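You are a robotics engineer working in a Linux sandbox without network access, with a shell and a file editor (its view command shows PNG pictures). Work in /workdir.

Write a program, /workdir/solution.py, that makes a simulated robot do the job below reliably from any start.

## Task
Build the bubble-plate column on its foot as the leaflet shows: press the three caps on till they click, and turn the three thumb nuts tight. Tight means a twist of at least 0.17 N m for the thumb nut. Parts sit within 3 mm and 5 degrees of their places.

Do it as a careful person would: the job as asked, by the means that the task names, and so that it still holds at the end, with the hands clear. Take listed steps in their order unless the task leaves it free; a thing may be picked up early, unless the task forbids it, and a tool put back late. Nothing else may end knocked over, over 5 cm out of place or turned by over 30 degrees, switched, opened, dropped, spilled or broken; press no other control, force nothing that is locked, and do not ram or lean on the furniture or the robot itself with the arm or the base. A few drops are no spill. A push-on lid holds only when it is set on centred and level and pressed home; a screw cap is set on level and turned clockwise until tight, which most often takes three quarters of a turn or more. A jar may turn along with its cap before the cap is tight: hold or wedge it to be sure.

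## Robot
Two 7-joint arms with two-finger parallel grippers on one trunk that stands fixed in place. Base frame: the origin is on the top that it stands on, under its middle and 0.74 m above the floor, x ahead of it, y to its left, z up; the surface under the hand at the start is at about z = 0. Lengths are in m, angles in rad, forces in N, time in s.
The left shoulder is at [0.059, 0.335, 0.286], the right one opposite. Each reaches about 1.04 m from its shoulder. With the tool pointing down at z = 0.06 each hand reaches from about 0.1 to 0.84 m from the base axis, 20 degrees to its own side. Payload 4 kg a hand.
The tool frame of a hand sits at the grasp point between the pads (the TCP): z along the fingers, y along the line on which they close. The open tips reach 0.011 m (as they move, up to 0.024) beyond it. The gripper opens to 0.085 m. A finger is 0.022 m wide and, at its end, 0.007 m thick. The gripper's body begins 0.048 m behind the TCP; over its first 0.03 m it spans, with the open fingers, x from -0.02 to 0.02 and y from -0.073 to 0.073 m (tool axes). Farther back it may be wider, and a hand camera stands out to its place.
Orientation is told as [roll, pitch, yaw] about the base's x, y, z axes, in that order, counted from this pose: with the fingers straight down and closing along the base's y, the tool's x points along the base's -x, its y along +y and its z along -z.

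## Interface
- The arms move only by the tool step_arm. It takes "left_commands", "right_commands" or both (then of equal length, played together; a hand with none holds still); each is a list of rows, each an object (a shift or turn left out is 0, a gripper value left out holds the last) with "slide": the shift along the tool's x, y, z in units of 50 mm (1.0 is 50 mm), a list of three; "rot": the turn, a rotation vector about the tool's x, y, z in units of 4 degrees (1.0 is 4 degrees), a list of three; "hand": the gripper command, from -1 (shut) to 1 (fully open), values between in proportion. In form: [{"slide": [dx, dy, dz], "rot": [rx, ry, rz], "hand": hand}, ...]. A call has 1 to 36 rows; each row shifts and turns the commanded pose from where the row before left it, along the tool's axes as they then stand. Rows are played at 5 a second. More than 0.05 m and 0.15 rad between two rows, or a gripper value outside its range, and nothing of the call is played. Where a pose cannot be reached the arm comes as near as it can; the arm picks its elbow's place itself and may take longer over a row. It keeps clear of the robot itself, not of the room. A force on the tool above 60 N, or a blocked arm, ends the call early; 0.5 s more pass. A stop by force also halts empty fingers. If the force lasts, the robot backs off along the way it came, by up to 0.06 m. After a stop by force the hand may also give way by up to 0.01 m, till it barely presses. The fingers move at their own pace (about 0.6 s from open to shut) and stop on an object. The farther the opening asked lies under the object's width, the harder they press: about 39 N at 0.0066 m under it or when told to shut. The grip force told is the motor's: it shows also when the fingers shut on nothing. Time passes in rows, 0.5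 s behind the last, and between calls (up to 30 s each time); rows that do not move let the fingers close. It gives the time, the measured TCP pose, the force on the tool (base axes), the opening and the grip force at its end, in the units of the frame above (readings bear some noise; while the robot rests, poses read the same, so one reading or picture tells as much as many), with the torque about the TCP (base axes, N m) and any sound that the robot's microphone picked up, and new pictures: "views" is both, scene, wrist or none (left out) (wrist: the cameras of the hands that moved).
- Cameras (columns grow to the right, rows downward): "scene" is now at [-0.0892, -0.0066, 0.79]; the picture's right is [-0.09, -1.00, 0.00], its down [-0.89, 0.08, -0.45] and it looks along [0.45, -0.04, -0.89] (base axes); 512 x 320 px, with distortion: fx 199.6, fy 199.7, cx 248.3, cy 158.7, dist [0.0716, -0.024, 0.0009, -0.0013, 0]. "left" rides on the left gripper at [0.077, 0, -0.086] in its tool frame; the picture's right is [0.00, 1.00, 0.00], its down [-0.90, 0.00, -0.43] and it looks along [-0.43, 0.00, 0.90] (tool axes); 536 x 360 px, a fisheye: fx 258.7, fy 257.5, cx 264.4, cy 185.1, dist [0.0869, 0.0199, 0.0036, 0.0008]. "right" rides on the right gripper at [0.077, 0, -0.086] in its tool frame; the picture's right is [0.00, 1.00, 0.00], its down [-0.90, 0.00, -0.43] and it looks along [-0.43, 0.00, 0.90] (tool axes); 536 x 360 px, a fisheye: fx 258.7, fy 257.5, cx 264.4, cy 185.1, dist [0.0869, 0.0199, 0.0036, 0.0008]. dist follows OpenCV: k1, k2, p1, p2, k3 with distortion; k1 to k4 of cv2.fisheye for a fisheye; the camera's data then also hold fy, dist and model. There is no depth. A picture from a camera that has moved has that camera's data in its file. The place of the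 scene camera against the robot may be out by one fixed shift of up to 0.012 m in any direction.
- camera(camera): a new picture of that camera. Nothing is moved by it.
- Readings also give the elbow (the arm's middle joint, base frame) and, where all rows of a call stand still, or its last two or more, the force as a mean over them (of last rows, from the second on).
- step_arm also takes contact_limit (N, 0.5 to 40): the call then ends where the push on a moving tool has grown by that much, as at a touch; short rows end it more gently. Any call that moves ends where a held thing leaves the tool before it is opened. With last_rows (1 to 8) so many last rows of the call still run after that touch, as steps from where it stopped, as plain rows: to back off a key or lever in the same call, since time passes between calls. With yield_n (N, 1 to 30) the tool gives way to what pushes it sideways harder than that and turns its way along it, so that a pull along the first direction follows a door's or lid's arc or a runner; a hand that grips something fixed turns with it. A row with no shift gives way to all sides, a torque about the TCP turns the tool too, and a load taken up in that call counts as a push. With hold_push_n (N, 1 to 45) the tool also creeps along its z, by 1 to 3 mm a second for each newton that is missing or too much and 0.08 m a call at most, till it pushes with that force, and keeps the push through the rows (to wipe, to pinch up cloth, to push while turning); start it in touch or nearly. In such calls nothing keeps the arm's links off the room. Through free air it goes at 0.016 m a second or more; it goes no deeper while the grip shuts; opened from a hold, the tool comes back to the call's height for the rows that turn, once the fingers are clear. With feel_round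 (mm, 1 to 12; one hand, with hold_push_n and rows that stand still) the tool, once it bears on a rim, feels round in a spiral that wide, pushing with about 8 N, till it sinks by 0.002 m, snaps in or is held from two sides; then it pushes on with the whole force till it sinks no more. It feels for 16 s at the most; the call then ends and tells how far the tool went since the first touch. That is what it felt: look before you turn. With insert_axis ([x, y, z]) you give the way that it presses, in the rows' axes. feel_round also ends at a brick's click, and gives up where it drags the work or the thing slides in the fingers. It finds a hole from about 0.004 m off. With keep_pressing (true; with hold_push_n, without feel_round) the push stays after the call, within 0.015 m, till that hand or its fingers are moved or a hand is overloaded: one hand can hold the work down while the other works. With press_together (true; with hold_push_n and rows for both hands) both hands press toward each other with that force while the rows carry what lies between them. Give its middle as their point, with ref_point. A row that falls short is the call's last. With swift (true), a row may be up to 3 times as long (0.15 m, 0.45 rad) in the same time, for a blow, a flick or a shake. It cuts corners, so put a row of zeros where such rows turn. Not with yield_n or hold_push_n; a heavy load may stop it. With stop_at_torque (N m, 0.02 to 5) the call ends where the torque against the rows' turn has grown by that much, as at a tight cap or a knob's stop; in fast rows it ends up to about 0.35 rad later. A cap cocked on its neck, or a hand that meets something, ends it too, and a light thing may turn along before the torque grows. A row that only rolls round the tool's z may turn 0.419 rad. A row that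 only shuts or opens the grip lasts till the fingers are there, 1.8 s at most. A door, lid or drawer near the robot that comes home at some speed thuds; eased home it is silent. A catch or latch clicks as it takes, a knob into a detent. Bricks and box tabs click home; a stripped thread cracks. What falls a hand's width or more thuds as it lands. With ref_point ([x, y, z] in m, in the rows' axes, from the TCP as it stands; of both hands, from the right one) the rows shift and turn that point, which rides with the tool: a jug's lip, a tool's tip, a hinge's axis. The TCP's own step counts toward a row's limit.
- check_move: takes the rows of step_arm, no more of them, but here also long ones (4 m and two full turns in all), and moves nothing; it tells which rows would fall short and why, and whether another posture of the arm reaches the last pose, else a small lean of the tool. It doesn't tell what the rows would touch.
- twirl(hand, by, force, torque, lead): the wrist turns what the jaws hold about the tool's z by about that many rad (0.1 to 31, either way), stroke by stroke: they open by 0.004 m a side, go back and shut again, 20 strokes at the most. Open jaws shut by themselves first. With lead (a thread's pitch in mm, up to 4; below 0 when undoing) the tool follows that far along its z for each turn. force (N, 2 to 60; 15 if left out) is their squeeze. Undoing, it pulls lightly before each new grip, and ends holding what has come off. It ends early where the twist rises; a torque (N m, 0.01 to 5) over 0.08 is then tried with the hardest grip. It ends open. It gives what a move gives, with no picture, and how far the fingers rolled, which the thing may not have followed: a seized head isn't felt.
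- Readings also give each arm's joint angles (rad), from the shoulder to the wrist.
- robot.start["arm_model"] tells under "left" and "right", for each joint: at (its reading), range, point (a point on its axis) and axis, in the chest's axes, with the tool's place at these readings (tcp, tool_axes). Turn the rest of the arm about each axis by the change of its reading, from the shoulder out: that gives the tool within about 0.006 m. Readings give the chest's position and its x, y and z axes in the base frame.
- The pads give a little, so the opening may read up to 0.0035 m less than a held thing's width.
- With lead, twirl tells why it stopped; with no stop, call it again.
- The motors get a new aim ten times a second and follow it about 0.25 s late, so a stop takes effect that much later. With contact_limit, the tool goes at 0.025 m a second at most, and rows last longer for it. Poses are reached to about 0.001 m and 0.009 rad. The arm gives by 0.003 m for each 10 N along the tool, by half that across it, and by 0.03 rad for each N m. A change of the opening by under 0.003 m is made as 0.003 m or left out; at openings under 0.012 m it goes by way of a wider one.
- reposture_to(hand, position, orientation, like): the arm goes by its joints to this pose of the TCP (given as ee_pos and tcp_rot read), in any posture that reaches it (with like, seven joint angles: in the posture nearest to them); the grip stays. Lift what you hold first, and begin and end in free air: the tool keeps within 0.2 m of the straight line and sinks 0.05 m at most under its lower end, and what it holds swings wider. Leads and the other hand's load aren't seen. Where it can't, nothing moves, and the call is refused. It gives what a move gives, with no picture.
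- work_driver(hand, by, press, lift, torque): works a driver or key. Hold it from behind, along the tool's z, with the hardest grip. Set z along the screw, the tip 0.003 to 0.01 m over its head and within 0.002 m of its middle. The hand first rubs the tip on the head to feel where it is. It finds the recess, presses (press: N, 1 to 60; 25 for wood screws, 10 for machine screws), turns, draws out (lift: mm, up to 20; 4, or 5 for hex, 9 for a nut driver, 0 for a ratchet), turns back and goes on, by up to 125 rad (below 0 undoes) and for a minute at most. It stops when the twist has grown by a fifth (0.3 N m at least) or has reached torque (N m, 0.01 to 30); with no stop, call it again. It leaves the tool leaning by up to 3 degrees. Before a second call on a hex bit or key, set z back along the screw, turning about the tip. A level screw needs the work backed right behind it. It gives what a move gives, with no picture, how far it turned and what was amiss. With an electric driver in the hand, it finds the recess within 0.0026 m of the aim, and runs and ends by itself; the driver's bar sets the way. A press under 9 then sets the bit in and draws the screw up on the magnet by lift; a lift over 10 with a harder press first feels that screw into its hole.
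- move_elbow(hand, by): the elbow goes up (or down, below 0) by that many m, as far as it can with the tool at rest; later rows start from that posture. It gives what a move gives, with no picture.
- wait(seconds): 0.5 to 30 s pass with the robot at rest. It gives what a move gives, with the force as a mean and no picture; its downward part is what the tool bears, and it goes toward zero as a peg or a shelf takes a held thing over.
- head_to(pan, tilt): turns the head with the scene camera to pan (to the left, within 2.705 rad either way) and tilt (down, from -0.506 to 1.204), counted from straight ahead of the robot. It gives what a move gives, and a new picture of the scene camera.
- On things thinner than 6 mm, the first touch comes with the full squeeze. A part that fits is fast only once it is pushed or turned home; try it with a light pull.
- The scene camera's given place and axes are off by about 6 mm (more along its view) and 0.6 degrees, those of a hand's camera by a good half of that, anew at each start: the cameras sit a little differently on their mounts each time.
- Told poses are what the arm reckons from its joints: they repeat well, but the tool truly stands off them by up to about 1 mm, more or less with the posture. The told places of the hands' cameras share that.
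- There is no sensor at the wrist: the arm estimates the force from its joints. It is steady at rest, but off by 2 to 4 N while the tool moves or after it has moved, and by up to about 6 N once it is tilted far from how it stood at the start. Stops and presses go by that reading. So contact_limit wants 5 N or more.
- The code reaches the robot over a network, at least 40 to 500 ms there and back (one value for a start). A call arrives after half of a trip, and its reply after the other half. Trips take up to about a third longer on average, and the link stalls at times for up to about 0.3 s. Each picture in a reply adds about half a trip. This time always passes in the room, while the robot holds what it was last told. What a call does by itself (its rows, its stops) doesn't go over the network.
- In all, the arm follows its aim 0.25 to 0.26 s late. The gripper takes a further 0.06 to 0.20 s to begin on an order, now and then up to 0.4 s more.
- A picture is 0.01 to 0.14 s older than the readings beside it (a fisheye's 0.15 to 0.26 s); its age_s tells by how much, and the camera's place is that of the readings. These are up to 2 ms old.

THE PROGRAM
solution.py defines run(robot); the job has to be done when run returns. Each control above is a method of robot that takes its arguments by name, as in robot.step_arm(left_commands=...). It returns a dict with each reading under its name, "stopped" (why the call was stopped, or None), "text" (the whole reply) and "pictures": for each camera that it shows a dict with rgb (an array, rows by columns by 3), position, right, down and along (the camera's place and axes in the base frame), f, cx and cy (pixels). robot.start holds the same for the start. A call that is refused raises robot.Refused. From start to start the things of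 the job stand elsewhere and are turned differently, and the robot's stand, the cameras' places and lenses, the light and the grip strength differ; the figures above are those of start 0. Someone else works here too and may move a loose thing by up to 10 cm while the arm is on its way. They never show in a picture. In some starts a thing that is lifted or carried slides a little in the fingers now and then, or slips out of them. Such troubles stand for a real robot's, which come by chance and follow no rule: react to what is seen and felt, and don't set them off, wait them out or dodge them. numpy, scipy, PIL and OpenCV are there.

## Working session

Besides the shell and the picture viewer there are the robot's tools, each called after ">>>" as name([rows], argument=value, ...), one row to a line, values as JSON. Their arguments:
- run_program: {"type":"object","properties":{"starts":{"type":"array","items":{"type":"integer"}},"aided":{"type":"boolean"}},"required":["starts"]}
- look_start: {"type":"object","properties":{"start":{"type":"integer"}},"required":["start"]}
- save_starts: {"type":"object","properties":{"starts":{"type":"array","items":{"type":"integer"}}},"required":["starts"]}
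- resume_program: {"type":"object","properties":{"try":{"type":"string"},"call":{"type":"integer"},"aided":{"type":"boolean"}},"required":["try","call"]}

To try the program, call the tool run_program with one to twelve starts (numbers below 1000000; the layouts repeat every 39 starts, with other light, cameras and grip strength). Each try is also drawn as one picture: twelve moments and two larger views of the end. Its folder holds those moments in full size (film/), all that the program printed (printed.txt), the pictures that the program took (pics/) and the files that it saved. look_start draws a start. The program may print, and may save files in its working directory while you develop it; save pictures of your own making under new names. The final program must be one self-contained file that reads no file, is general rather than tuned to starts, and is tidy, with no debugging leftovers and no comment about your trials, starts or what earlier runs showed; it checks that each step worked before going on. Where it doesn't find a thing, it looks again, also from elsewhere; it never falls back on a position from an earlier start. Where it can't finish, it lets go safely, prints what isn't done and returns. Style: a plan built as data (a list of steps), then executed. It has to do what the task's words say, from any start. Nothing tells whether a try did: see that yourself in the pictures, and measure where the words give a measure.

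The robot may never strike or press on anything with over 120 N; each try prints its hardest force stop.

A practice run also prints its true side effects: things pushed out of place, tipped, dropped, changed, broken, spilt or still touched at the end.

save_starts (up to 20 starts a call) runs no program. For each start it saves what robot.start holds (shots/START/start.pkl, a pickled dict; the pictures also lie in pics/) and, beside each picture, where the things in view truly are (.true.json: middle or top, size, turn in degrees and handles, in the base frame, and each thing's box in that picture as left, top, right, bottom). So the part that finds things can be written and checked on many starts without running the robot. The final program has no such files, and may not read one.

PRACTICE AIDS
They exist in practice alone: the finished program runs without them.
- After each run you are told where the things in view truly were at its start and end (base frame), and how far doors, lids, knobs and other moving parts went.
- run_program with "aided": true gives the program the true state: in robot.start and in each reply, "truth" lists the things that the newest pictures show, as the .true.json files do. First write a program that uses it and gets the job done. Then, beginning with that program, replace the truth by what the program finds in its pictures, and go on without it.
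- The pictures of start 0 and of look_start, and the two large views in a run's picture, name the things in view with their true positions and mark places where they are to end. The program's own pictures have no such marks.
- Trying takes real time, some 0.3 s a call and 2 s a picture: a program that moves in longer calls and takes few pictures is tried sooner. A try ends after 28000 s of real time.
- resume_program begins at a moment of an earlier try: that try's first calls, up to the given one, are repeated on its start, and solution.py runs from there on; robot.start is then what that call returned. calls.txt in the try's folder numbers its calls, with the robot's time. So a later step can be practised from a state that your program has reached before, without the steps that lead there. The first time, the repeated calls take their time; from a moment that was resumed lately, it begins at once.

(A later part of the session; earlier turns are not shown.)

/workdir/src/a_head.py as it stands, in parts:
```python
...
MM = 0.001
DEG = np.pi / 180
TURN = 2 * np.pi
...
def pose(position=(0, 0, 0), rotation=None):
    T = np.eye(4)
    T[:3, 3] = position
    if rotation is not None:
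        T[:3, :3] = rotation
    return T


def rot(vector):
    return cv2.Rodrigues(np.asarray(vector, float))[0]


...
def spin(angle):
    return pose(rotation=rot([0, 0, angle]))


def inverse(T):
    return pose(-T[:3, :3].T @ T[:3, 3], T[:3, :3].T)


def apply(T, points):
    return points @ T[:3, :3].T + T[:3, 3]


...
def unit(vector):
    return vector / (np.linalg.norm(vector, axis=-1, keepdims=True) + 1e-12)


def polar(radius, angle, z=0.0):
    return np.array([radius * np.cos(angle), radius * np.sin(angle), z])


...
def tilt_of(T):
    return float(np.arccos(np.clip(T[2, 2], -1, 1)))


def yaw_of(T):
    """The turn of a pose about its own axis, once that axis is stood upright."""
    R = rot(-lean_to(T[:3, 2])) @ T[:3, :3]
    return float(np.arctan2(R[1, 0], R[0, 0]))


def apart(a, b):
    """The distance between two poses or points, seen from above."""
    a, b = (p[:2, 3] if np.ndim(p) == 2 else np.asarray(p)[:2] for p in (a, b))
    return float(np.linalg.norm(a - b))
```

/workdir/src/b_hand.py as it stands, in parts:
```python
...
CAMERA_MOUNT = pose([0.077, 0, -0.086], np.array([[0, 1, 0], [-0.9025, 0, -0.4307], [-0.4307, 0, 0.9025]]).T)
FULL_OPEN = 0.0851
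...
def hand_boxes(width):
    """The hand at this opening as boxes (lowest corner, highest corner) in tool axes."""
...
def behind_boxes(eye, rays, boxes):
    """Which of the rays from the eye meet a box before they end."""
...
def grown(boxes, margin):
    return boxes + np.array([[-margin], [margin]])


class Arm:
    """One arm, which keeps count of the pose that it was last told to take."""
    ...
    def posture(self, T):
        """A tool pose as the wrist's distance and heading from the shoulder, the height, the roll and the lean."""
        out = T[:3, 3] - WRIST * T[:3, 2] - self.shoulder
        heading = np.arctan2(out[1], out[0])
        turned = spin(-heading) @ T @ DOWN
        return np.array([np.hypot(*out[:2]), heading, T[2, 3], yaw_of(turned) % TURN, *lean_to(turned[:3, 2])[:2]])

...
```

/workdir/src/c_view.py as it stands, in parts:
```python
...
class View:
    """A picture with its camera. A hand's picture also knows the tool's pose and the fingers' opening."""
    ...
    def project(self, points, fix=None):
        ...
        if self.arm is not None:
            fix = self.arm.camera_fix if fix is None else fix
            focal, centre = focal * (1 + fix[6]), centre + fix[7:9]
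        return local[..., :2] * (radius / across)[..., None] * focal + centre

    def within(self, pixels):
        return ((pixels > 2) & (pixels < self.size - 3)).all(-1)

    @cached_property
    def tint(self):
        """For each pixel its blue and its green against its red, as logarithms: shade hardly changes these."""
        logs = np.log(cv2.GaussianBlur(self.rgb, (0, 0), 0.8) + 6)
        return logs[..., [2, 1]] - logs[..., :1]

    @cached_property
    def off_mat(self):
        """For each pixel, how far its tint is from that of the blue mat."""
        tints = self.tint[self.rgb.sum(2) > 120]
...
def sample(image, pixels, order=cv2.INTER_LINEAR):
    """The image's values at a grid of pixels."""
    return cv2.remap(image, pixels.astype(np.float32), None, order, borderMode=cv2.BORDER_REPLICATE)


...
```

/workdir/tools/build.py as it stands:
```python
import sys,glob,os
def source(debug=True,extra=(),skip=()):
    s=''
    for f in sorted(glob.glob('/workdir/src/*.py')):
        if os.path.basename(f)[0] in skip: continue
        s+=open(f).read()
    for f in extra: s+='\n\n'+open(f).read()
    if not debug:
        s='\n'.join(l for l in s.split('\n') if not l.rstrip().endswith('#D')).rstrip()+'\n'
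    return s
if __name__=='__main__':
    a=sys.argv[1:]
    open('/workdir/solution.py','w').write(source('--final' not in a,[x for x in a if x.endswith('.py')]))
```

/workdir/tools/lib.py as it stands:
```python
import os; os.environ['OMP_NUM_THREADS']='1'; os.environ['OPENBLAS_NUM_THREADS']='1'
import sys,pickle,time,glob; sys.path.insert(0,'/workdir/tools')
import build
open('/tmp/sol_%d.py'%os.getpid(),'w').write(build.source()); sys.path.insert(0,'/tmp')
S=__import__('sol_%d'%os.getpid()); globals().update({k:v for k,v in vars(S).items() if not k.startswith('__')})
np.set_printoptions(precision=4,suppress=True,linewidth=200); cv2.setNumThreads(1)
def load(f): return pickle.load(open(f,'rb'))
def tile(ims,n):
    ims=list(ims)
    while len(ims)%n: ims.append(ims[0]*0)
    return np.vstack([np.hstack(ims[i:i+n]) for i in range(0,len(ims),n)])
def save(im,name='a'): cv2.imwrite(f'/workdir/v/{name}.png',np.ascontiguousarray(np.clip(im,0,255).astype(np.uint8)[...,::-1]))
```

```bash
cd /workdir; grep -v '^\.\.\.' runs/024_start1/printed.txt | cut -c1-210 | head -50; grep -v '^\.\.\.' runs/024_start35/printed.txt | cut -c1-210 | grep -c step_arm;  grep -E 'room|park|TROU' runs/024_start35/printed.txt | tr '\n' ';'
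```

```text
park 70 0.357
   [9] step_arm {'left_commands': 36} p [200.9 584.2 398.1] yaw -134.8 tilt 0.1 F [2.0, 0.1, 0.9] w 0.0853 g 0.1 q [-0.8 -0.1  0.3  1.6  0.   1.6  0.3]  
   [10] step_arm {'left_commands': 4} p [156.2 593.2 401.9] yaw -109.9 tilt 0.3 F [2.9, 0.9, 0.8] w 0.0853 g 0.2 q [-0.8 -0.1  0.3  1.6  0.   1.6 -0. ]  
   [12] step_arm {'left_commands': 1} p [154.9 593.4 399.9] yaw -110.1 tilt 0.1 F [2.2, 0.9, 1.3] w 0.0853 g 0.0 q [-0.8 -0.1  0.3  1.6  0.   1.6 -0. ]  
park -10 0.052
   [21] step_arm {'right_commands': 36} p [ 343.7 -266.1  399. ] yaw -152.9 tilt 0.2 F [0.1, 0.9, -0.2] w 0.0853 g 0.2 q [ 0.4 -0.1  0.2  1.6  0.   1.6  0.2]  
   [23] step_arm {'right_commands': 4} p [ 335.5 -281.8  400.4] yaw -170.3 tilt 0.2 F [-0.5, -0.2, -1.0] w 0.0853 g 0.0 q [ 0.3 -0.1  0.2  1.6  0.   1.6 -0. ]  
room 0.184 0.9
   [32] step_arm {'left_commands': 36} p [496.3 -40.  327.8] yaw 25.0 tilt 0.3 F [2.2, 1.1, 0.2] w 0.0853 g 0.1 q [ 0.5  0.7 -0.6  0.8  0.4  1.7  1.8]  
   [33] step_arm {'left_commands': 4} p [ 427.4 -149.1  319.4] yaw 0.2 tilt 0.1 F [1.0, 0.8, 0.4] w 0.0853 g 0.2 q [ 0.7  0.8 -0.7  0.7  0.5  1.7  2. ]  
room 0.191 0.92
   [36] step_arm {'left_commands': 7} p [426.8  91.4 320.3] yaw 0.3 tilt 0.3 F [0.2, -0.2, -0.1] w 0.0853 g 0.0 q [ 0.1  0.4 -0.8  1.4  0.3  1.4  2.3]  
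room 0.325 0.94
   [39] step_arm {'left_commands': 4} p [556.8  50.6 318.9] yaw 0.3 tilt 0.3 F [0.5, 0.5, 1.4] w 0.0853 g 0.1 q [ 0.2  0.7 -0.7  0.9  0.4  1.7  2.4]  
room 0.089 0.9
   [48] step_arm {'left_commands': 36} p [ -57.7 -177.1  321.6] yaw 162.1 tilt 0.2 F [1.5, 0.8, 1.3] w 0.0853 g 0.0 q [ 1.7  0.5 -0.1  1.1  0.1  1.5 -1.5]  
   [49] step_arm {'left_commands': 4} p [-125.5 -150.1  321.8] yaw -179.9 tilt 0.3 F [1.5, 0.1, -0.8] w 0.0853 g 0.1 q [ 1.9  0.5 -0.1  1.2  0.1  1.5 -2. ]  
room 0.054 0.82
   [52] step_arm {'left_commands': 4} p [   3.7 -149.8  321.5] yaw -180.0 tilt 0.3 F [0.0, -0.5, 0.3] w 0.0853 g 0.1 q [ 1.6  0.4 -0.1  1.3  0.   1.4 -1.7]  
room 0.055 0.71
   [55] step_arm {'left_commands': 4} p [ 133.9 -150.3  321. ] yaw -180.0 tilt 0.3 F [-1.4, 0.5, 0.9] w 0.0853 g 0.0 q [ 1.4  0.4 -0.   1.3  0.   1.4 -1.4]  
room 0.121 0.6
   [57] step_arm {'left_commands': 4} p [ 263.7 -149.6  320. ] yaw -180.0 tilt 0.3 F [0.6, -0.2, 1.0] w 0.0853 g 0.1 q [ 1.2  0.5 -0.   1.1 -0.   1.5 -1.2]  
room 0.18 0.83
   [60] step_arm {'left_commands': 4} p [ 394.  -148.7  320.1] yaw 180.0 tilt 0.3 F [1.0, 0.0, 0.1] w 0.0853 g 0.0 q [ 1.   0.7  0.   0.8 -0.   1.6 -1. ]  
room 0.191 0.81
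   [64] step_arm {'left_commands': 7} p [393.1  91.3 319.7] yaw 180.0 tilt 0.3 F [1.7, -1.2, 0.9] w 0.0853 g 0.0 q [ 0.6  0.2  0.   1.5 -0.   1.4 -0.6]  
room 0.204 0.37
   [66] step_arm {'left_commands': 4} p [263.   90.  320.1] yaw 179.9 tilt 0.3 F [1.2, 0.0, 0.5] w 0.0853 g 0.0 q [ 0.8  0.  -0.1  1.8  0.   1.3 -0.9]  
room 0.082 0.54
   [69] step_arm {'left_commands': 4} p [132.6  90.2 320.2] yaw -180.0 tilt 0.2 F [2.8, -0.4, 0.9] w 0.0853 g 0.1 q [ 0.9 -0.1 -0.3  1.9 -0.   1.3 -1.2]  
room 0.019 0.72
   [72] step_arm {'left_commands': 8} p [   3.2 -150.8  320.7] yaw -180.0 tilt 0.0 F [1.0, 1.3, 1.2] w 0.0853 g 0.2 q [ 1.4  0.5 -0.4  1.3  0.2  1.5 -1.8]  
room -0.02 0.95
   [75] step_arm {'left_commands': 8} p [-49.3 -94.6 321. ] yaw 180.0 tilt 0.2 F [1.4, 0.0, 0.8] w 0.0853 g 0.0 q [ 1.5  0.3 -0.5  1.4  0.2  1.4 -2. ]  
   [77] step_arm {'left_commands': 6} p [-49.3 -94.7 321. ] yaw 180.0 tilt 0.3 F [1.5, 0.0, 0.8] w 0.0853 g 0.0 q [ 1.5  0.3 -0.5  1.4  0.2  1.4 -2. ]  
   [78] step_arm {'left_commands': 6} p [-49.3 -94.7 321. ] yaw 180.0 tilt 0.3 F [1.4, 0.0, 0.9] w 0.0853 g 0.1 q [ 1.5  0.3 -0.5  1.4  0.2  1.4 -2. ]  
TROUBLE the left arm does not get to its aim
park 70 0.002
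   [88] step_arm {'left_commands': 36} p [237.9 565.5 394. ] yaw -116.9 tilt 0.3 F [2.2, 0.9, 0.0] w 0.0853 g 0.1 q [-0.3 -0.1  0.6  1.6  0.   1.6 -0.2]  
   [89] step_arm {'left_commands': 4} p [153.5 592.9 401. ] yaw -109.9 tilt 0.3 F [2.7, -0.3, -0.2] w 0.0853 g 0.1 q [-0.4 -0.2  0.7  1.7  0.1  1.6 -0.1]  
   [91] step_arm {'left_commands': 1} p [156.  593.9 400. ] yaw -110.0 tilt 0.2 F [2.7, -0.3, 0.9] w 0.0853 g 0.1 q [-0.4 -0.1  0.7  1.7  0.1  1.6 -0.1]  
park -10 0.052
   [93] step_arm {'right_commands': 1} p [ 335.7 -281.8  400.5] yaw -170.1 tilt 0.1 F [-0.9, -0.4, -1.2] w 0.0853 g 0.0 q [ 0.3 -0.1  0.2  1.6  0.   1.6 -0. ]  



27
park 70 0.152;park 70 0.057;room 0.184 0.9;room 0.179 0.9;room 0.177 0.82;room 0.177 0.7;room 0.177 0.53;room 0.091 0.58;room 0.095 0.57;room 0.27 0.92;room 0.304 0.93;room 0.224 0.93;room 0.007 0.88;room 0.178 0.87;park 70 0.142;room 0.184 0.62;room 0.177 0.61;room 0.177 0.45;room 0.093 0.64;room 0.073 0.64;room 0.066 0.54;room 0.078 0.53;room 0.19 0.66;park 70 0.271;
```

```bash
cd /workdir; cat > /tmp/t.py <<'E'
import sys; sys.path.insert(0,'/workdir/tools')
from lib import *
import json
d=load('/workdir/shots/0/start.pkl'); print(json.dumps(d['arm_model'],default=lambda x:np.round(x,3).tolist())[:2600])
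for f in ('024_start35','024_start1'):
  d=load(f'/workdir/runs/{f}/survey.pkl')
  for v in d['views'][::2]:
    a=Arm.__new__(Arm); a.side=1 if v['hand']=='left' else -1; a.shoulder=np.array([.06,.33*a.side,.286])
    p=a.posture(v['tool']); print(v['hand'],round(p[0],3),'head',round(p[1],2),'roll',round(p[3],2),v['q'],v['elbow'])
print(d['truth'][0])
E
python3 /tmp/t.py; ls runs/0{07,09,1*,2[0-2]}_start25/*.pkl | tr '\n' ' '; cat tools/m4.py | head -60
```

```text
{"left": {"at": [-0.16022, 0.27367, -0.69639, 1.62368, 0.18064, 1.30987, 2.5768], "range": [[-3.05433, 3.05433], [-2.19911, 2.19911], [-3.05433, 3.05433], [0.03491, 2.53073], [-3.05433, 3.05433], [-2.04204, 2.04204], [-3.05433, 3.05433]], "point": [[0.06, 0.33, -0.1283], [0.0591, 0.3353, 0.0], [0.1143, 0.3507, 0.2026], [0.1673, 0.3543, 0.4062], [0.3343, 0.241, 0.3536], [0.4206, 0.1861, 0.3263], [0.4206, 0.186, 0.1588]], "axis": [[0.0, 0.0, -1.0], [-0.1595, 0.9872, 0.0], [0.2668, 0.0431, 0.9628], [0.4874, 0.8558, -0.1734], [0.8161, -0.5171, -0.258], [0.5352, 0.8447, 0.0002], [0.0001, 0.0002, -1.0]], "slides": [false, false, false, false, false, false, false], "tcp": [0.4206, 0.186, 0.0168], "tool_axes": [[-1.0, -0.0001, -0.0001], [-0.0001, 1.0, 0.0002], [0.0001, 0.0002, -1.0]]}, "right": {"at": [0.15725, 0.3906, -0.54716, 1.41197, 0.20281, 1.39574, 2.43526], "range": [[-3.05433, 3.05433], [-2.19911, 2.19911], [-3.05433, 3.05433], [0.03491, 2.53073], [-3.05433, 3.05433], [-2.04204, 2.04204], [-3.05433, 3.05433]], "point": [[0.06, -0.33, -0.1283], [0.0608, -0.3353, 0.0], [0.141, -0.3291, 0.1946], [0.2162, -0.3116, 0.3904], [0.3684, -0.1735, 0.3552], [0.4477, -0.1057, 0.3367], [0.4475, -0.1057, 0.1692]], "axis": [[0.0, 0.0, 1.0], [-0.1567, 0.9877, 0.0], [-0.376, -0.0596, -0.9247], [-0.6089, 0.7681, 0.1981], [-0.7491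, -0.639, 0.1749], [-0.649, 0.7608, -0.0002], [0.0004, 0.0006, 1.0]], "slides": [false, false, false, false, false, false, false], "tcp": [0.4474, -0.1058, 0.0272], "tool_axes": [[-1.0, 0.0001, 0.0004], [0.0001, 1.0, -0.0006], [-0.0004, -0.0006, -1.0]]}}
left 0.46 head 0.94 roll 0.63 [-0.834, 0.363, 0.168, 1.37, -0.061, 1.415, 2.573] [0.157, 0.445, 0.679]
left 0.292 head 0.4 roll 1.17 [-0.459, -0.028, -0.056, 1.848, -0.003, 1.323, 1.974] [0.047, 0.3288, 0.7061]
left 0.307 head -0.5 roll 2.07 [-0.023, 0.023, -0.525, 1.801, 0.01, 1.321, 1.065] [0.066, 0.3359, 0.7071]
left 0.15 head -0.11 roll 1.69 [0.108, -0.393, 0.0, 2.11, -0.002, 1.426, 1.463] [-0.0998, 0.3531, 0.675]
left 0.285 head 1.02 roll 0.55 [0.304, -0.206, 1.133, 1.89, 0.19, 1.346, 2.347] [-0.014, 0.3631, 0.699]
left 0.411 head -0.86 roll 5.57 [1.747, 0.801, 1.824, 1.557, -0.787, 1.759, -1.574] [0.0189, 0.026, 0.5742]
right 0.272 head -0.16 roll 4.87 [0.723, -0.143, 0.775, 1.913, 0.101, 1.328, 1.595] [0.023, -0.372, 0.703]
right 0.345 head 0.68 roll 4.03 [0.981, 0.089, 0.335, 1.728, -0.028, 1.325, 0.93] [0.0871, -0.3001, 0.705]
right 0.364 head 1.27 roll 3.44 [1.414, 0.136, 0.169, 1.672, -0.019, 1.335, 0.33] [0.0749, -0.274, 0.7031]
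right 0.139 head 0.68 roll 4.03 [1.365, -0.485, 0.339, 2.131, 0.159, 1.471, 0.492] [0.0259, -0.5219, 0.6589]
left 0.603 head -0.92 roll 0.92 [0.723, 0.833, -0.656, 0.66, 0.475, 1.744, 2.025] [0.2959, 0.131, 0.572]
left 0.57 head -0.51 roll 0.52 [0.244, 0.733, -0.682, 0.871, 0.436, 1.651, 2.388] [0.332, 0.2691, 0.6009]
left 0.482 head -1.69 roll 4.83 [1.641, 0.419, -0.075, 1.281, 0.031, 1.438, -1.71] [0.054, 0.1591, 0.6698]
left 0.521 head -1.17 roll 4.31 [1.162, 0.515, -0.003, 1.127, -0.002, 1.499, -1.166] [0.1469, 0.1421, 0.6521]
left 0.411 head -0.62 roll 3.76 [0.648, 0.246, 0.038, 1.531, -0.012, 1.365, -0.606] [0.146, 0.272, 0.694]
left 0.251 head -1.27 roll 4.41 [0.937, -0.129, -0.279, 1.93, -0.04, 1.335, -1.204] [0.031, 0.378, 0.7029]
left 0.438 head -1.82 roll 4.96 [1.503, 0.347, -0.456, 1.428, 0.15, 1.398, -1.96] [0.0749, 0.1899, 0.682]
{'name': 'bubble plate', 'centre': [0.649, -0.041, 0.027], 'size': [0.126, 0.126, 0.018], 'yaw': -16.0, 'tilt': 0, 'foot_top_z': [0.018, 0.037]}
runs/007_start25/left0.pkl runs/007_start25/left1.pkl runs/007_start25/left10.pkl runs/007_start25/left11.pkl runs/007_start25/left12.pkl runs/007_start25/left13.pkl runs/007_start25/left14.pkl runs/007_start25/left15.pkl runs/007_start25/left16.pkl runs/007_start25/left17.pkl runs/007_start25/left18.pkl runs/007_start25/left19.pkl runs/007_start25/left2.pkl runs/007_start25/left20.pkl runs/007_start25/left3.pkl runs/007_start25/left4.pkl runs/007_start25/left5.pkl runs/007_start25/left6.pkl runs/007_start25/left7.pkl runs/007_start25/left8.pkl runs/007_start25/left9.pkl runs/007_start25/right0.pkl runs/007_start25/right1.pkl runs/007_start25/right10.pkl runs/007_start25/right11.pkl runs/007_start25/right12.pkl runs/007_start25/right13.pkl runs/007_start25/right14.pkl runs/007_start25/right15.pkl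 runs/007_start25/right16.pkl runs/007_start25/right17.pkl runs/007_start25/right18.pkl runs/007_start25/right19.pkl runs/007_start25/right2.pkl runs/007_start25/right20.pkl runs/007_start25/right3.pkl runs/007_start25/right4.pkl runs/007_start25/right5.pkl runs/007_start25/right6.pkl runs/007_start25/right7.pkl runs/007_start25/right8.pkl runs/007_start25/right9.pkl runs/009_start25/p0.pkl runs/009_start25/p1.pkl runs/009_start25/p2.pkl runs/009_start25/p3.pkl runs/009_start25/p4.pkl runs/009_start25/p5.pkl runs/009_start25/p6.pkl runs/010_start25/q0.pkl runs/010_start25/q1.pkl runs/010_start25/q2.pkl runs/010_start25/q3.pkl runs/010_start25/q4.pkl runs/010_start25/q5.pkl runs/011_start25/q0.pkl runs/011_start25/q1.pkl runs/011_start25/q2.pkl runs/011_start25/q3.pkl runs/011_start25/q4.pkl runs/011_start25/q5.pkl runs/012_start25/a0.pkl runs/012_start25/a1.pkl runs/012_start25/a2.pkl runs/012_start25/a3.pkl runs/012_start25/a4.pkl runs/012_start25/a5.pkl runs/013_start25/a0.pkl runs/013_start25/a1.pkl runs/013_start25/a2.pkl runs/013_start25/a3.pkl runs/013_start25/a4.pkl runs/013_start25/a5.pkl runs/013_start25/b0.pkl runs/013_start25/b1.pkl runs/013_start25/b2.pkl runs/013_start25/b3.pkl runs/013_start25/b3b.pkl runs/013_start25/b4.pkl runs/013_start25/b5.pkl runs/014_start25/a0.pkl runs/014_start25/g0.pkl runs/014_start25/g1.pkl runs/014_start25/g2.pkl runs/014_start25/g3.pkl runs/014_start25/g4.pkl runs/014_start25/k00.pkl runs/015_start25/k0.pkl runs/015_start25/k1.pkl runs/015_start25/k2.pkl runs/015_start25/k3.pkl runs/015_start25/k4.pkl runs/015_start25/k5.pkl runs/015_start25/k6.pkl runs/015_start25/k7.pkl runs/015_start25/k8.pkl runs/016_start25/k0.pkl runs/016_start25/k1.pkl runs/016_start25/k2.pkl runs/016_start25/k3.pkl runs/016_start25/k5.pkl runs/016_start25/n0.pkl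 runs/016_start25/n1.pkl runs/016_start25/n2.pkl runs/016_start25/n3.pkl runs/017_start25/t0.pkl runs/017_start25/t1.pkl runs/017_start25/t2.pkl runs/017_start25/t3.pkl runs/017_start25/t4.pkl runs/017_start25/t5.pkl runs/017_start25/t6.pkl runs/017_start25/t7.pkl runs/018_start25/a.pkl runs/018_start25/b.pkl runs/018_start25/c.pkl runs/018_start25/m0.pkl runs/018_start25/m1.pkl runs/018_start25/m2.pkl runs/018_start25/m3.pkl runs/018_start25/m4.pkl runs/018_start25/n2.pkl runs/018_start25/n3.pkl runs/019_start25/a.pkl runs/019_start25/b.pkl runs/019_start25/n2.pkl runs/019_start25/n3.pkl runs/020_start25/b.pkl runs/020_start25/c.pkl runs/020_start25/m0.pkl runs/020_start25/m1.pkl runs/020_start25/m2.pkl runs/020_start25/m3.pkl runs/020_start25/m4.pkl runs/020_start25/n2.pkl runs/020_start25/n3.pkl runs/020_start25/x0.pkl runs/020_start25/x1.pkl runs/020_start25/x2.pkl runs/020_start25/x3.pkl runs/021_start25/r0.pkl runs/021_start25/r1.pkl runs/021_start25/r2.pkl runs/021_start25/r3.pkl runs/022_start25/r0.pkl runs/022_start25/r1.pkl from m_foot import *
P0.update(zr=0.048,ro=0.0627,ri=0.0338,zt=0.136,hb=0.0695,zb=0.007,fix=np.zeros(9),rods=[[0.054*np.cos(a),0.054*np.sin(a)] for a in np.arange(3)*2*np.pi/3])
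F={}
for h in ('left','right'):
    V=[View(f'/workdir/runs/007_start25/{h}{i}.pkl','tool') for i in range(21)]
    pr={'fix':np.array([0.01]*6+[0.05,5,5])}
    P=fit(V,foot,P0,['fix','c','yaw','zr','zb','zt'],ws=(8,5,3),prior=pr,quiet=True)
    P=fit(V,foot,P,['fix','c','yaw','zr','zb','zt','ro','ri','hb','rods','rr','rt','rtop'],ws=(2,1.5,1.5),prior=pr)
    F[h]=P['fix']
pickle.dump(F,open('fix25.pkl','wb'))
def ang(a): return np.array([np.cos(a),np.sin(a)])
def plate(P,e,vi):
    c=P['c']; z=P['z']; o=[]; tubes=[]
    o+=[circ([*c,z],P['ro'],120),circ([*c,z],P['rc'],24),circ([*c,P['zw']],P['wo'],60),circ([*c,P['zw']],P['wi'],60),circ([*c,z],P['wo'],60),circ([*c,z],P['wi'],60)]
    tubes.append((*c,P['wi'],P['wo'],z,P['zw']))
    for i in range(3):
        q=c+P['hr'][i]*ang(P['ha'][i]); o.append(circ([*q,z],P['rh'],16))
        q=c+P['sr'][i]*ang(P['sa'][i]); o+=[circ([*q,P['zs']],P['so'],16),circ([*q,P['zs']],P['si'],16),sil(q,P['so'],z+0.001,z+0.013,e,6)]; tubes.append((*q,0,P['so'],z,P['zs']-2e-4))
    return cat(o),tubes
V=[View(f'/workdir/runs/005_start25/plate{i}.pkl','tool') for i in range(5)]
a=np.radians(-73+90+np.arange(3)*120.)
P=dict(fix=F['left'],c=[0.359,0.15],z=0.021,ro=0.063,rc=0.0068,zw=0.026,wo=0.033,wi=0.0315,hr=[0.054]*3,ha=a,rh=0.004,sr=[0.021]*3,sa=a+np.pi/3,zs=0.036,so=0.0045,si=0.0035)
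P=fit(V,plate,P,['c','z'],ws=(5,3),quiet=True)
P=fit(V,plate,P,[k for k in P if k not in('fix','mad')],ws=(4,3,2,1.5,1),draw='../v/a.png')
print(np.degrees(P['ha']),np.degrees(P['sa']))
def flange(P,e,vi):
    c=P['c']; z=P['z']; o=[circ([*c,z],P['ro'],120),circ([*c,P['zt']],P['to'],60),circ([*c,P['zt']],P['ti'],60),sil(c,P['to'],z+0.002,0.034,e)]
    for i in range(3):
        q=c+P['hr'][i]*ang(P['ha'][i]); o.append(circ([*q,z],P['rh'],16))
    return cat(o),[(*c,0,P['to'],z,P['zt']-2e-4)]
V=[View(f'/workdir/runs/005_start25/flange{i}.pkl','tool') for i in range(3)]
a=np.radians(74+90+np.arange(3)*120.)
P=dict(fix=F['right'],c=[0.384,-0.187],z=0.005,ro=0.063,zt=0.036,to=0.0175,ti=0.016,hr=[0.054]*3,ha=a,rh=0.0036)
P=fit(V,flange,P,['c','z'],ws=(5,3),quiet=True)
P=fit(V,flange,P,[k for k in P if k not in('fix','mad')],ws=(4,3,2,1.5,1),draw='../v/b.png')
print(np.degrees(P['ha']))
def pipe(P,e,vi):
    c=P['c']; o=[circ([*c,P['zt']],P['ro'],30),circ([*c,P['zt']],P['ri'],30),circ([*c,P['zc']],P['rc'],30),circ([*c,0],P['ro'],30),sil(c,P['ro'],0.028,0.046,e)]
    return cat(o),[(*c,0,P['ro'],0,P['zt']-2e-4),(*c,0,P['rc'],P['zc']-0.003,P['zc'])]
V=[View(f'/workdir/runs/005_start25/pipe{i}.pkl','tool') for i in range(3)]
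P=dict(fix=F['left'],c=[0.244,0.279],zt=0.048,ro=0.006,ri=0.005,zc=0.021,rc=0.008)
P=fit(V,pipe,P,['c'],ws=(5,3),quiet=True)
P=fit(V,pipe,P,[k for k in P if k not in('fix','mad')],ws=(3,2,1.5,1),draw='../v/c.png')
def ring(P,e,vi):
    c=P['c']; o=[circ([*c,P['zt']],P['ro'],90),circ([*c,P['zt']],P['ri'],90)]
    return cat(o),[]
for n,h,c,zt,ro,ri in (('gasket','right',[0.226,-0.218],0.01,0.0395,0.03),('glass','right',[0.169,-0.031],0.07,0.0375,0.034),('nut','right',[0.241,-0.428],0.016,0.012,0.003)):
    V=[View(f'/workdir/runs/005_start25/{n}{i}.pkl','tool') for i in range(3)]; print(n)
    P=dict(fix=F[h],c=c,zt=zt,ro=ro,ri=ri)
    P=fit(V,ring,P,['c'],ws=(4,3),quiet=True,gmin=1.5)
    P=fit(V,ring,P,['c','ro','ri'],ws=(3,2,1.5,1),gmin=1.5)
```

```bash
cd /workdir; ls runs/005_start25/*.pkl | xargs -n1 basename | tr '\n' ' '; cat > /tmp/t.py <<'E'
import sys; sys.path.insert(0,'/workdir/tools')
from lib import *
ims=[]
for f,w in [('005_start25/cap0',70),('005_start25/cap1',70),('005_start25/cap2',70),('005_start25/nut0',70),('005_start25/nut1',70),('005_start25/nut2',70),('005_start25/pipe0',100),('005_start25/pipe1',100),('005_start25/gasket1',200),('005_start25/glass1',220)]:
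    try: d=load(f'/workdir/runs/{f}.pkl')
    except Exception as e: print(e); continue
    im=d['pic']['rgb']; ims.append(cv2.resize(cv2.getRectSubPix(im,(w,w),(264,185))[::-1,::-1],(320,320),interpolation=cv2.INTER_CUBIC))
print(d.keys())
for f,c,w in [('018_start25/m1',(264,235),120),('018_start25/m3',(264,235),120),('018_start25/n2',(264,235),220),('013_start25/a2',(264,235),130),('013_start25/a4',(264,235),200)]:
    im=load(f'/workdir/runs/{f}.pkl')['pic']['rgb']; ims.append(cv2.resize(cv2.getRectSubPix(im,(w,w),c)[::-1,::-1],(320,320),interpolation=cv2.INTER_CUBIC))
save(tile(ims,5))
E
python3 /tmp/t.py
```

```text
cap0.pkl cap1.pkl cap2.pkl flange0.pkl flange1.pkl flange2.pkl foot0.pkl foot1.pkl foot2.pkl foot3.pkl foot4.pkl foot5.pkl gasket0.pkl gasket1.pkl gasket2.pkl glass0.pkl glass1.pkl glass2.pkl nut0.pkl nut1.pkl nut2.pkl pipe0.pkl pipe1.pkl pipe2.pkl plate0.pkl plate1.pkl plate2.pkl plate3.pkl plate4.pkl dict_keys(['pic', 'truth', 'pose'])
```

View /workdir/v/a.png

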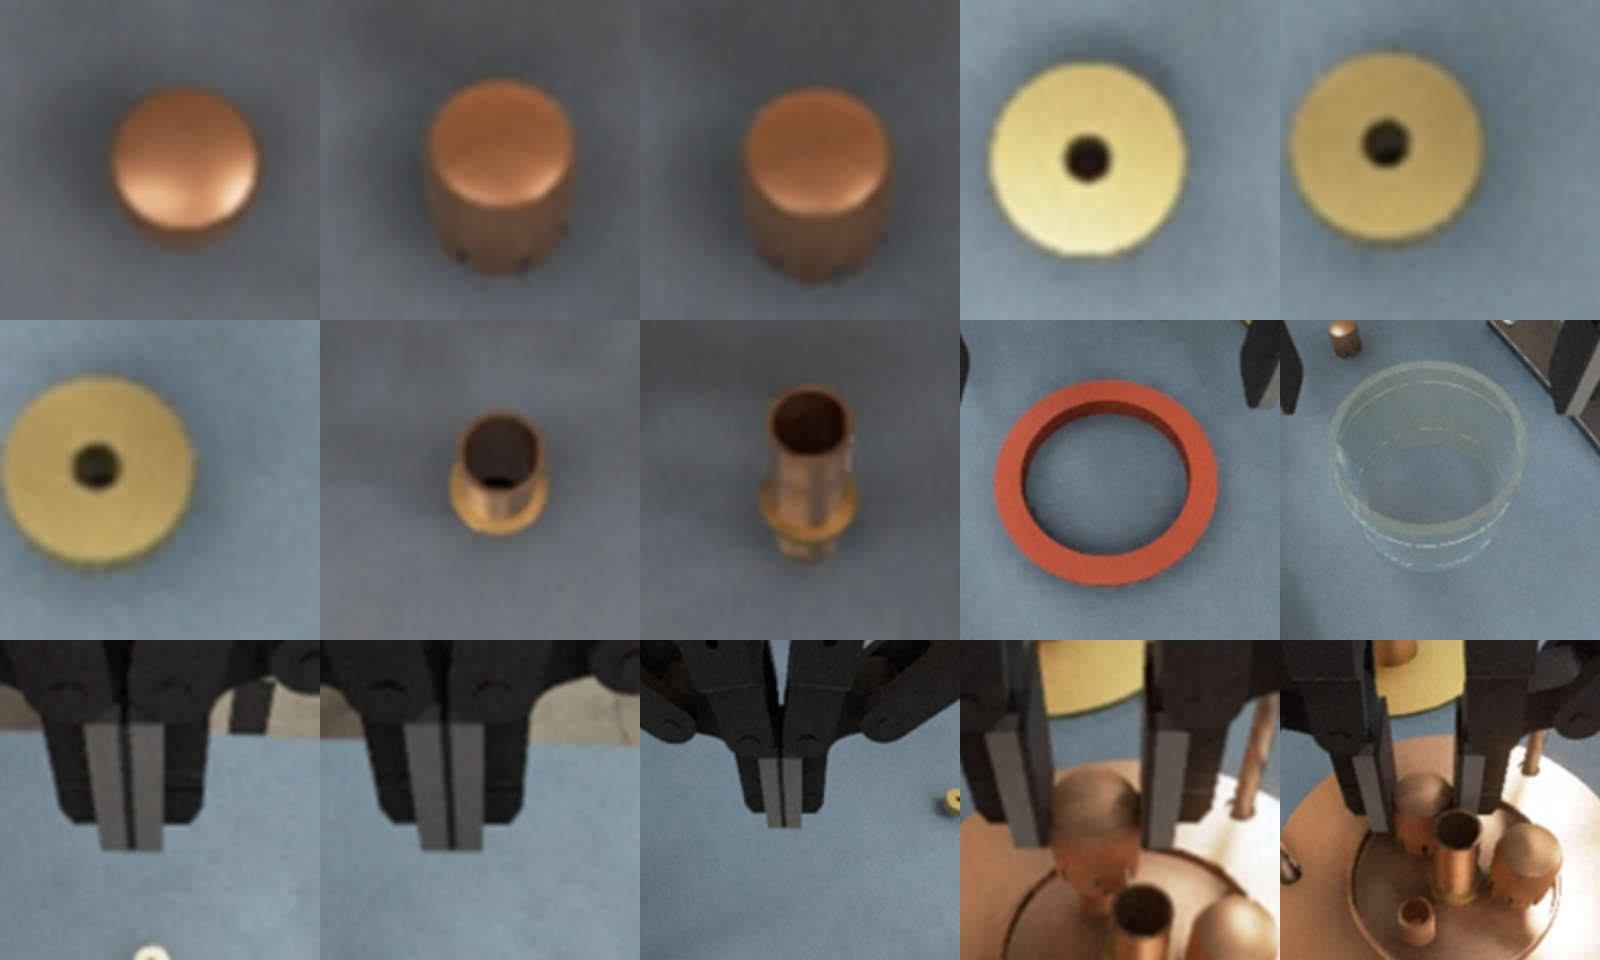

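```bash
cd /workdir; cat > src/d_shapes.py <<'E'


# ---------------------------------------------------------------- the things

class Shape:
    """A thing's form in millimetres, standing on z = 0.

    tubes: (x, y, inner radius, outer radius, bottom, top); holes: (x, y, radius, height);
    panels: (middle, half of one side, half of the other). It looks the same again after a turn by the period.
    """

    def __init__(self, name, colour, tubes=(), holes=(), panels=(), period=0.0):
        self.name, self.colour, self.period = name, colour, period
        self.tubes = np.reshape(tubes, (-1, 6)) * MM
        self.holes = np.reshape(holes, (-1, 4)) * MM
        self.panels = np.reshape(panels, (-1, 3, 3)) * MM
        self.skin = self.surface()
        self.height = self.skin[:, 2].max()
        self.radius = np.hypot(*self.skin[:, :2].T).max()
        self.middle = np.array([0, 0, self.height / 2])

    def surface(self, pitch=3 * MM):
        def span(low, high, step=pitch):
            return np.linspace(low, high, int(np.ceil((high - low) / step)) + 1)

        points = []
        for x, y, inner, outer, bottom, top in self.tubes:
            rings = [(outer, z) for z in span(bottom, top)] + [(r, top) for r in span(inner, outer)[:-1]]
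            points += [circle([x, y, z], r, pitch)[0] for r, z in rings]
        for middle, u, v in self.panels:
            a, b = np.meshgrid(*(span(-1, 1, max(pitch / np.linalg.norm(side), 0.05)) for side in (u, v)))
            points.append(middle + a.reshape(-1, 1) * u + b.reshape(-1, 1) * v)
        return np.vstack(points)

    def edges(self, eye, pitch):
        """Points and directions of the lines that an eye at this place can expect to see."""
        curves = [circle([x, y, z], radius, pitch) for x, y, radius, z in self.holes]
        for x, y, inner, outer, bottom, top in self.tubes:
            long = top - bottom > 7 * MM
            for z, faced in ((top, eye[2] > top), (bottom, eye[2] < bottom)):
                curves += [circle([x, y, z], outer, pitch)] * bool(faced or long)
                curves += [circle([x, y, z], inner, pitch)] * bool(faced and inner > 0 and outer - inner > 0.6 * pitch)
            distance = np.hypot(eye[0] - x, eye[1] - y)
            if long and distance > 1.5 * outer:
                for side in (1, -1):
                    foot = polar(outer, np.arctan2(eye[1] - y, eye[0] - x) + side * np.arccos(outer / distance))
                    curves.append(segment(foot + [x, y, bottom], foot + [x, y, top], pitch))
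        for middle, u, v in self.panels:
            if np.cross(u, v) @ (eye - middle) > 0:
                for a, b in ((u, v), (-u, v), (v, u), (-v, u)):
                    curves.append(segment(middle + a - b, middle + a + b, pitch))
        curves.append((np.zeros((0, 3)), np.zeros((0, 3))))
        return np.vstack([curve[0] for curve in curves]), np.vstack([curve[1] for curve in curves])

    def hides(self, points, eye):
        """Which of the points lie behind this form."""
        hidden = np.zeros(len(points), bool)
        rays, skin = eye - points + 1e-9, 0.2 * MM
        for x, y, inner, outer, bottom, top in self.tubes if self.colour != "clear" else ():
            a, b = (bottom + skin - points[:, 2]) / rays[:, 2], (top - skin - points[:, 2]) / rays[:, 2]
            enter, leave = np.maximum(np.minimum(a, b), 0), np.minimum(np.maximum(a, b), 1)
            start, way = points[:, :2] - [x, y], rays[:, :2]
            nearest = np.minimum(np.maximum(-(start * way).sum(1) / (way * way).sum(1), enter), leave)
            radii = [np.hypot(*(start + share[:, None] * way).T) for share in (nearest, enter, leave)]
            hidden |= (enter < leave) & (radii[0] < outer - skin) & (np.maximum(*radii[1:]) > inner + skin)
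        for middle, u, v in self.panels:
            normal = unit(np.cross(u, v))
            share = (middle - points) @ normal / (rays @ normal)
            met = points + share[:, None] * rays - middle
            hidden |= (share > 0.003) & (share < 1) & (np.abs(met @ u) < u @ u) & (np.abs(met @ v) < v @ v)
        return hidden


def circle(centre, radius, pitch):
    angles = np.linspace(0, TURN, max(10, int(TURN * radius / pitch)), endpoint=False)
    cos, sin, zero = np.cos(angles), np.sin(angles), 0 * angles
    return centre + radius * np.c_[cos, sin, zero], np.c_[-sin, cos, zero]


def segment(start, end, pitch):
    shares = np.linspace(0, 1, max(3, int(np.linalg.norm(end - start) / pitch)) + 2)[1:-1, None]
    return start + shares * (end - start), np.tile(unit(end - start), (len(shares), 1))


def thrice(radius, first, *rest):
    return [(*polar(radius, first + i * TURN / 3)[:2], *rest) for i in range(3)]


def square(half, top):
    return [(0, 0, top), (half, 0, 0), (0, half, 0)]


ROD_CIRCLE, RISER_CIRCLE = 54.0, 20.5
FOOT = Shape("foot", "steel", [(0, 0, 33.75, 62.6, 41.5, 48), *thrice(ROD_CIRCLE, 0, 0, 2.9, 48, 135)],
             panels=[square(69.5, 8)], period=TURN)
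PLATE = Shape("plate", "copper", [(0, 0, 6.7, 63, 0, 2.5), (0, 0, 31.8, 33.3, 2.5, 7.5),
                                  *thrice(RISER_CIRCLE, 60 * DEG, 3.5, 4.3, 2.5, 18.5)],
              thrice(ROD_CIRCLE, 0, 3.7, 2.5), period=TURN / 3)
PIPE = Shape("pipe", "copper", [(0, 0, 5.3, 6.3, 0, 48), (0, 0, 0, 8.5, 18, 21)])
CAP = Shape("cap", "copper", [(0, 0, 0, 10, 0, 20.5)])
GLASS = Shape("glass", "clear", [(0, 0, 34, 37.5, 0, 70)])
GASKET = Shape("gasket", "red", [(0, 0, 30.2, 40, 7, 10), (0, 0, 30.2, 33, 0, 7)])
FLANGE = Shape("flange", "brass", [(0, 0, 16, 63, 0, 4), (0, 0, 16, 17.5, 4, 36)],
               thrice(ROD_CIRCLE, 0, 3.6, 4), period=TURN / 3)
NUT = Shape("nut", "brass", [(0, 0, 2.85, 12, 10, 16), (0, 0, 0, 6, 0, 10)])
LEAFLET = Shape("leaflet", "paper", panels=[[(-48, 0, 132), (48, 0, 132), (0, 210, 0)]], period=TURN)


@dataclass(eq=False)
class Thing:
    shape: Shape
    pose: np.ndarray
    support: float = 0.0

    @property
    def middle(self):
        return apply(self.pose, self.shape.middle)

    @property
    def skin(self):
        return apply(self.pose, self.shape.skin)

    def hides(self, points, eye):
        back = inverse(self.pose)
        return self.shape.hides(apply(back, points), apply(back, eye))


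# ---------------------------------------------------------------- fitting forms to pictures

def outline(thing, view, others=(), spacing=2.0):
    """The thing's edges that the view shows: points in the thing's own axes, their pixels and their normals there."""
    eye = view.eye
    pitch = spacing * np.linalg.norm(eye - thing.middle) / view.lens["f"]
    local, tangents = thing.shape.edges(apply(inverse(thing.pose), eye), pitch)
    points = apply(thing.pose, local)
    pixels = view.project(points)
    seen = view.shows(points, pixels)
    for screen in (thing, *others):
        seen[seen] = ~screen.hides(points[seen], eye)
    along = unit(view.project(apply(thing.pose, local[seen] + 1e-5 * tangents[seen])) - pixels[seen])
    return local[seen], pixels[seen], along[:, ::-1] * [1, -1]


def scan(thing, views, shifts, others=()):
    """How well the pictures' edges agree with the thing's, for each of these shifts of it."""
    total, count = np.zeros(len(shifts)), 0
    for view in views:
        local, _, normals = outline(thing, view, others, 3.0)
        if len(local) > 3:
            local, normals = local[::len(local) // 80 + 1], normals[::len(local) // 80 + 1]
            doubled = np.c_[normals[:, 0] ** 2 - normals[:, 1] ** 2, 2 * normals.prod(1)]
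            total += (sample(view.grain, view.project(apply(thing.pose, local) + shifts[:, None])) * doubled).sum((1, 2))
            count += len(local)
    return total / max(count, 1)


def nearest_edges(view, pixels, normals, reach):
    """How far along its normal each pixel is from the best edge within reach, and whether there is one."""
    steps = np.arange(-reach - 2, reach + 2.1, 0.25)
    line = pixels[:, None] + normals[:, None] * steps[:, None]
    aside = (normals[:, ::-1] * [0.8, -0.8])[:, None]
    profile = sum(sample(view.rgb, line + side * aside, cv2.INTER_CUBIC) for side in (-1, 0, 1)) / 3
    slope = 4 * np.linalg.norm(ndimage.gaussian_filter1d(profile, 2.4, axis=1, order=1), axis=2)
    before, at, after = slope[:, :-2], slope[:, 1:-1], slope[:, 2:]
    steps = steps[1:-1]
    merit = (at > before) & (at >= after) & (np.abs(steps) <= reach) & (at > view.noise)
    merit = merit * np.sqrt(at) * np.exp(-0.7 * (steps / reach) ** 2)
    best = np.arange(len(pixels)), merit.argmax(1)
    bend = np.minimum(before[best] - 2 * at[best] + after[best], -1e-6)
    return steps[best[1]] + np.clip(0.125 * (before[best] - after[best]) / bend, -0.2, 0.2), merit[best] > 0


def refine(thing, views, leeway, others=(), reaches=(4, 2.5, 1.5, 1.5), axes=None, arm=None):
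    """Moves a thing till its edges lie on the pictures', within a leeway of three shifts and three turns.

    With an arm, that arm's camera is calibrated too. The result's support is the share of its edges that were found.
    """
    frame = pose(thing.middle, axes)
    leeway = np.r_[leeway, CAMERA_LEEWAY if arm else []]
    free = np.flatnonzero(leeway)
    state = np.r_[np.zeros(6), arm.camera_fix if arm else []]

    def placed(x):
        return frame @ pose(x[:3], rot(x[3:6])) @ inverse(frame) @ thing.pose

    def misses(x):
        return np.concatenate([((view.project(apply(placed(x), local), x[6:] if arm else None) - found) * normals).sum(1)
                               for view, local, found, normals in matches])

    for reach in reaches:
        matches, expected = [], 0
        for view in views:
            local, pixels, normals = outline(Thing(thing.shape, placed(state)), view, others)
            if len(local):
                offsets, found = nearest_edges(view, pixels, normals, reach)
                matches.append((view, local[found], (pixels + normals * offsets[:, None])[found], normals[found]))
                expected += len(local)
        if sum(len(match[1]) for match in matches) < 8:
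            return Thing(thing.shape, thing.pose)
        miss = misses(state)
        slopes = np.array([misses(state + 1e-6 * np.eye(len(state))[i]) - miss for i in free]).T / 1e-6
        step, prior = np.zeros(len(free)), leeway[free] ** -2.0
        for scale in reach * np.array([0.5, 0.4, 0.3, 0.25, 0.25, 0.25]):
            weights = EDGE_WEIGHT / (1 + ((miss + slopes @ step) / scale) ** 2)
            step = -np.linalg.solve(slopes.T @ (slopes * weights[:, None]) + np.diag(prior),
                                    slopes.T @ (weights * miss) + prior * state[free])
        state[free] += step
        if arm:
            arm.camera_fix = state[6:].copy()
    return Thing(thing.shape, placed(state), np.exp(-(misses(state) / 0.7) ** 2).sum() / expected)


CAMERA_LEEWAY = [4 * MM] * 3 + [0.6 * DEG] * 3 + [0.01, 2.0, 2.0]
EDGE_WEIGHT = 1.0
E
python3 - <<'E'
import re
s=open('/workdir/src/c_view.py').read()
s=s.replace('''    @cached_property
    def tint(self):''','''    def shows(self, points, pixels):
        """Which of the points are in the picture and not behind the hand."""
        seen = self.within(pixels)
        back = inverse(self.tool)
        eye = CAMERA_MOUNT[:3, 3]
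        low = seen & (pixels[..., 1] > 190)
        fingers = grown(hand_boxes(self.width)[:-5], 0.8 * MM)
        seen[low] = ~behind_boxes(eye, apply(back, points[low]) - eye, fingers)
        return seen

    @cached_property
    def tensor(self):
        smooth = cv2.GaussianBlur(self.rgb, (0, 0), 0.7)
        dx, dy = (cv2.Sobel(smooth, cv2.CV_32F, *order, scale=0.125) for order in ((1, 0), (0, 1)))
        return (dx * dx).sum(2), (dx * dy).sum(2), (dy * dy).sum(2)

    @cached_property
    def noise(self):
        """The steepness that the picture's grain alone makes."""
        xx, _, yy = self.tensor
        return 2.0 * np.sqrt(np.percentile(xx + yy, 40))

    @cached_property
    def grain(self):
        """For each pixel, the direction across its edge at the double angle; short where there is no edge."""
        xx, xy, yy = self.tensor
        return np.dstack([xx - yy, 2 * xy]) / (cv2.dilate(xx + yy, np.ones((3, 3))) + self.noise ** 2)[..., None]

    @cached_property
    def tint(self):''')
open('/workdir/src/c_view.py','w').write(s)
E
cat >> tools/lib.py <<'E'
class FakeArm:
    def __init__(s,n): s.name=n; s.camera_fix=np.zeros(9)
def survey(f):
    d=load(f if f.endswith('pkl') else f'/workdir/runs/{f}/survey.pkl'); A={n:FakeArm(n) for n in ('left','right')}
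    return [View(v['pic'],A[v['hand']],v['tool'],v['width']) for v in d['views']],d['truth'],A,d
NAMES={'bubble plate':'PLATE','overflow pipe':'PIPE','sight glass':'GLASS','red gasket':'GASKET','brass flange':'FLANGE','bubble cap':'CAP','thumb nut':'NUT','leaflet':'LEAFLET'}
def overlay(view,things,others=(),size=400,pad=10,col=(0,255,0)):
    o=[outline(t,view,[x for x in list(things)+list(others) if x is not t]) for t in things]
    px=np.vstack([x[1] for x in o]); nr=np.vstack([x[2] for x in o])
    if len(px)==0: return np.zeros((size,size,3),np.uint8)
    c=(px.min(0)+px.max(0))/2; z=size/(np.ptp(px,axis=0).max()+2*pad)
    M=np.array([[z,0,size/2-z*c[0]],[0,z,size/2-z*c[1]]]); im=cv2.warpAffine(view.lens['rgb'],M,(size,size),flags=cv2.INTER_CUBIC)
    off,ok=nearest_edges(view,px,nr,1.5)
    for p,f,k in zip(px,off,ok):
        q=p*z+M[:,2]; cv2.circle(im,(int(q[0]*16),int(q[1]*16)),18,col if k and abs(f)<0.6 else (255,0,255),-1,cv2.LINE_AA,4)
    return im[::-1,::-1]
E
cat > /tmp/t.py <<'E'
import sys; sys.path.insert(0,'/workdir/tools')
from lib import *
A={}
def old(f,a,w=FULL_OPEN):
    d=load(f); t,R=d['pose']; return View(d['pic'],a,pose(t,R),w)
for h in ('left','right'):
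  for idx in (range(21),range(0,21,4)):
    a=A[h]=FakeArm(h); V=[old(f'/workdir/runs/007_start25/{h}{i}.pkl',a) for i in idx]
    t0=time.time(); f=refine(Thing(FOOT,pose([0.342,0.002,0])),V,[0.01,0.01,0.002,0,0,0.1],reaches=(8,5,3,2,1.5,1.5),arm=a)
    print(h,f.pose[:3,3]*1000,yaw_of(f.pose)/DEG,round(f.support,2),a.camera_fix*[1e3,1e3,1e3,1e3,1e3,1e3,1e3,1,1],round(time.time()-t0,1))
print({k:v*[1e3,1e3,1e3,1e3,1e3,1e3,1e3,1,1] for k,v in load('/workdir/tools/fix25.pkl').items()})
ims=[overlay(v,[f]) for v in V[:2]]
for n,h,sh,c,yaw in (('plate','left',PLATE,[0.359,0.15,0.018],17),('flange','right',FLANGE,[0.384,-0.187,0],164),('pipe','left',PIPE,[0.244,0.279,0],0),('gasket','right',GASKET,[0.226,-0.218,0],0),('glass','right',GLASS,[0.169,-0.031,0],0),('nut','right',NUT,[0.241,-0.428,0],0),('cap','left',CAP,None,0)):
    V=[old(f'/workdir/runs/005_start25/{n}{i}.pkl',A[h]) for i in range(3)]
    if c is None:
        c=min((t['centre'] for t in load('/workdir/runs/005_start25/cap0.pkl')['truth'] if t['name']=='bubble cap'),key=lambda c:apart(c,V[1].tool))[:2]+[0]
    t=refine(Thing(sh,pose(c)@spin(yaw*DEG)),V,[0.01,0.01,0.003,0.1,0.1,0.1*(sh.period>0)])
    print(n,(t.pose[:3,3]-c)*1000,round(tilt_of(t.pose)/DEG,1),round(yaw_of(t.pose)/DEG-yaw,1),round(t.support,2),scan(t,V,np.array([[0,0,0],[.002,0,0],[.005,0,0]])))
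    ims+= [overlay(V[1],[t])]
V,T,_,d=survey('024_start35'); L=[t for t in T if t['name']=='leaflet'][0]; print(L)
t=refine(Thing(LEAFLET,pose(L['centre'][:2]+[0])@spin((L['yaw']+90)*DEG)),V,[0.01,0.01,0,0,0,0.1],reaches=(8,5,3))
print(t.pose[:3,3],t.support); ims+=[overlay(v,[t]) for v in V[1:4]]
save(tile(ims,4))
E
python3 /tmp/t.py
```

```text
left [339.9057  -0.29    -0.3716] 0.0943422171650468 0.73 [  0.2119   0.2411  -0.008    2.5786   2.5284  -2.5059 -12.5783  -2.0524  -1.8611] 1.8
left [339.8722  -0.2097   0.032 ] 0.02077679345096707 0.73 [  0.3484   0.4642  -0.5789  -2.0995   5.1101  -1.1227 -12.2505  -1.235   -0.5722] 0.5
right [340.2665   0.0207   0.0796] -0.20984820252983838 0.71 [ -4.9031  -1.5358   1.4561   7.0411  -2.0399  -1.0723 -10.7029  -0.6867  -1.9631] 1.7
right [340.3523  -0.0114   0.4644] -0.230229704954286 0.73 [-4.9563 -0.5761 -0.3178  7.4886 -0.173  -2.3903 -4.7948 -0.3407 -1.2544] 0.5
{'left': array([ 0.5236,  0.7216, -1.4321, -0.3626,  2.1916, -1.0441, -4.7278, -1.7861, -0.566 ]), 'right': array([-5.1872, -1.0285, -0.2432,  2.0929, -0.9103, -2.8628, -1.9431, -0.7253, -0.1486])}
plate [ 0.0293 -0.8293 -0.5848] 0.5 -0.2 0.55 [0.528  0.2525 0.1244]
flange [0.7063 0.1205 0.3529] 0.1 0.0 0.69 [0.6918 0.316  0.2003]
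pipe [ 0.3383 -0.2601  0.4012] 0.4 0.0 0.57 [0.4945 0.247  0.142 ]
gasket [0.0463 0.1746 0.23  ] 0.4 -0.0 0.61 [0.7105 0.3412 0.207 ]
glass [0.3727 0.1459 0.4663] 0.2 -0.0 0.5 [0.3402 0.1845 0.1709]
nut [-0.6543 -1.8426 -0.62  ] 7.0 -0.0 0.72 [0.7712 0.2366 0.1286]
cap [ 3.0175 -1.1416 -8.666 ] 4.6 0.0 0.52 [0.5004 0.3492 0.2166]
{'name': 'leaflet', 'centre': [0.504, 0.207, 0.133], 'size': [0.42, 0.193, 0.265], 'yaw': -91.0, 'tilt': 0, 'foot_top_z': [0.0, 0.265]}
[0.5076 0.2068 0.    ] 0.2991562922683871
```

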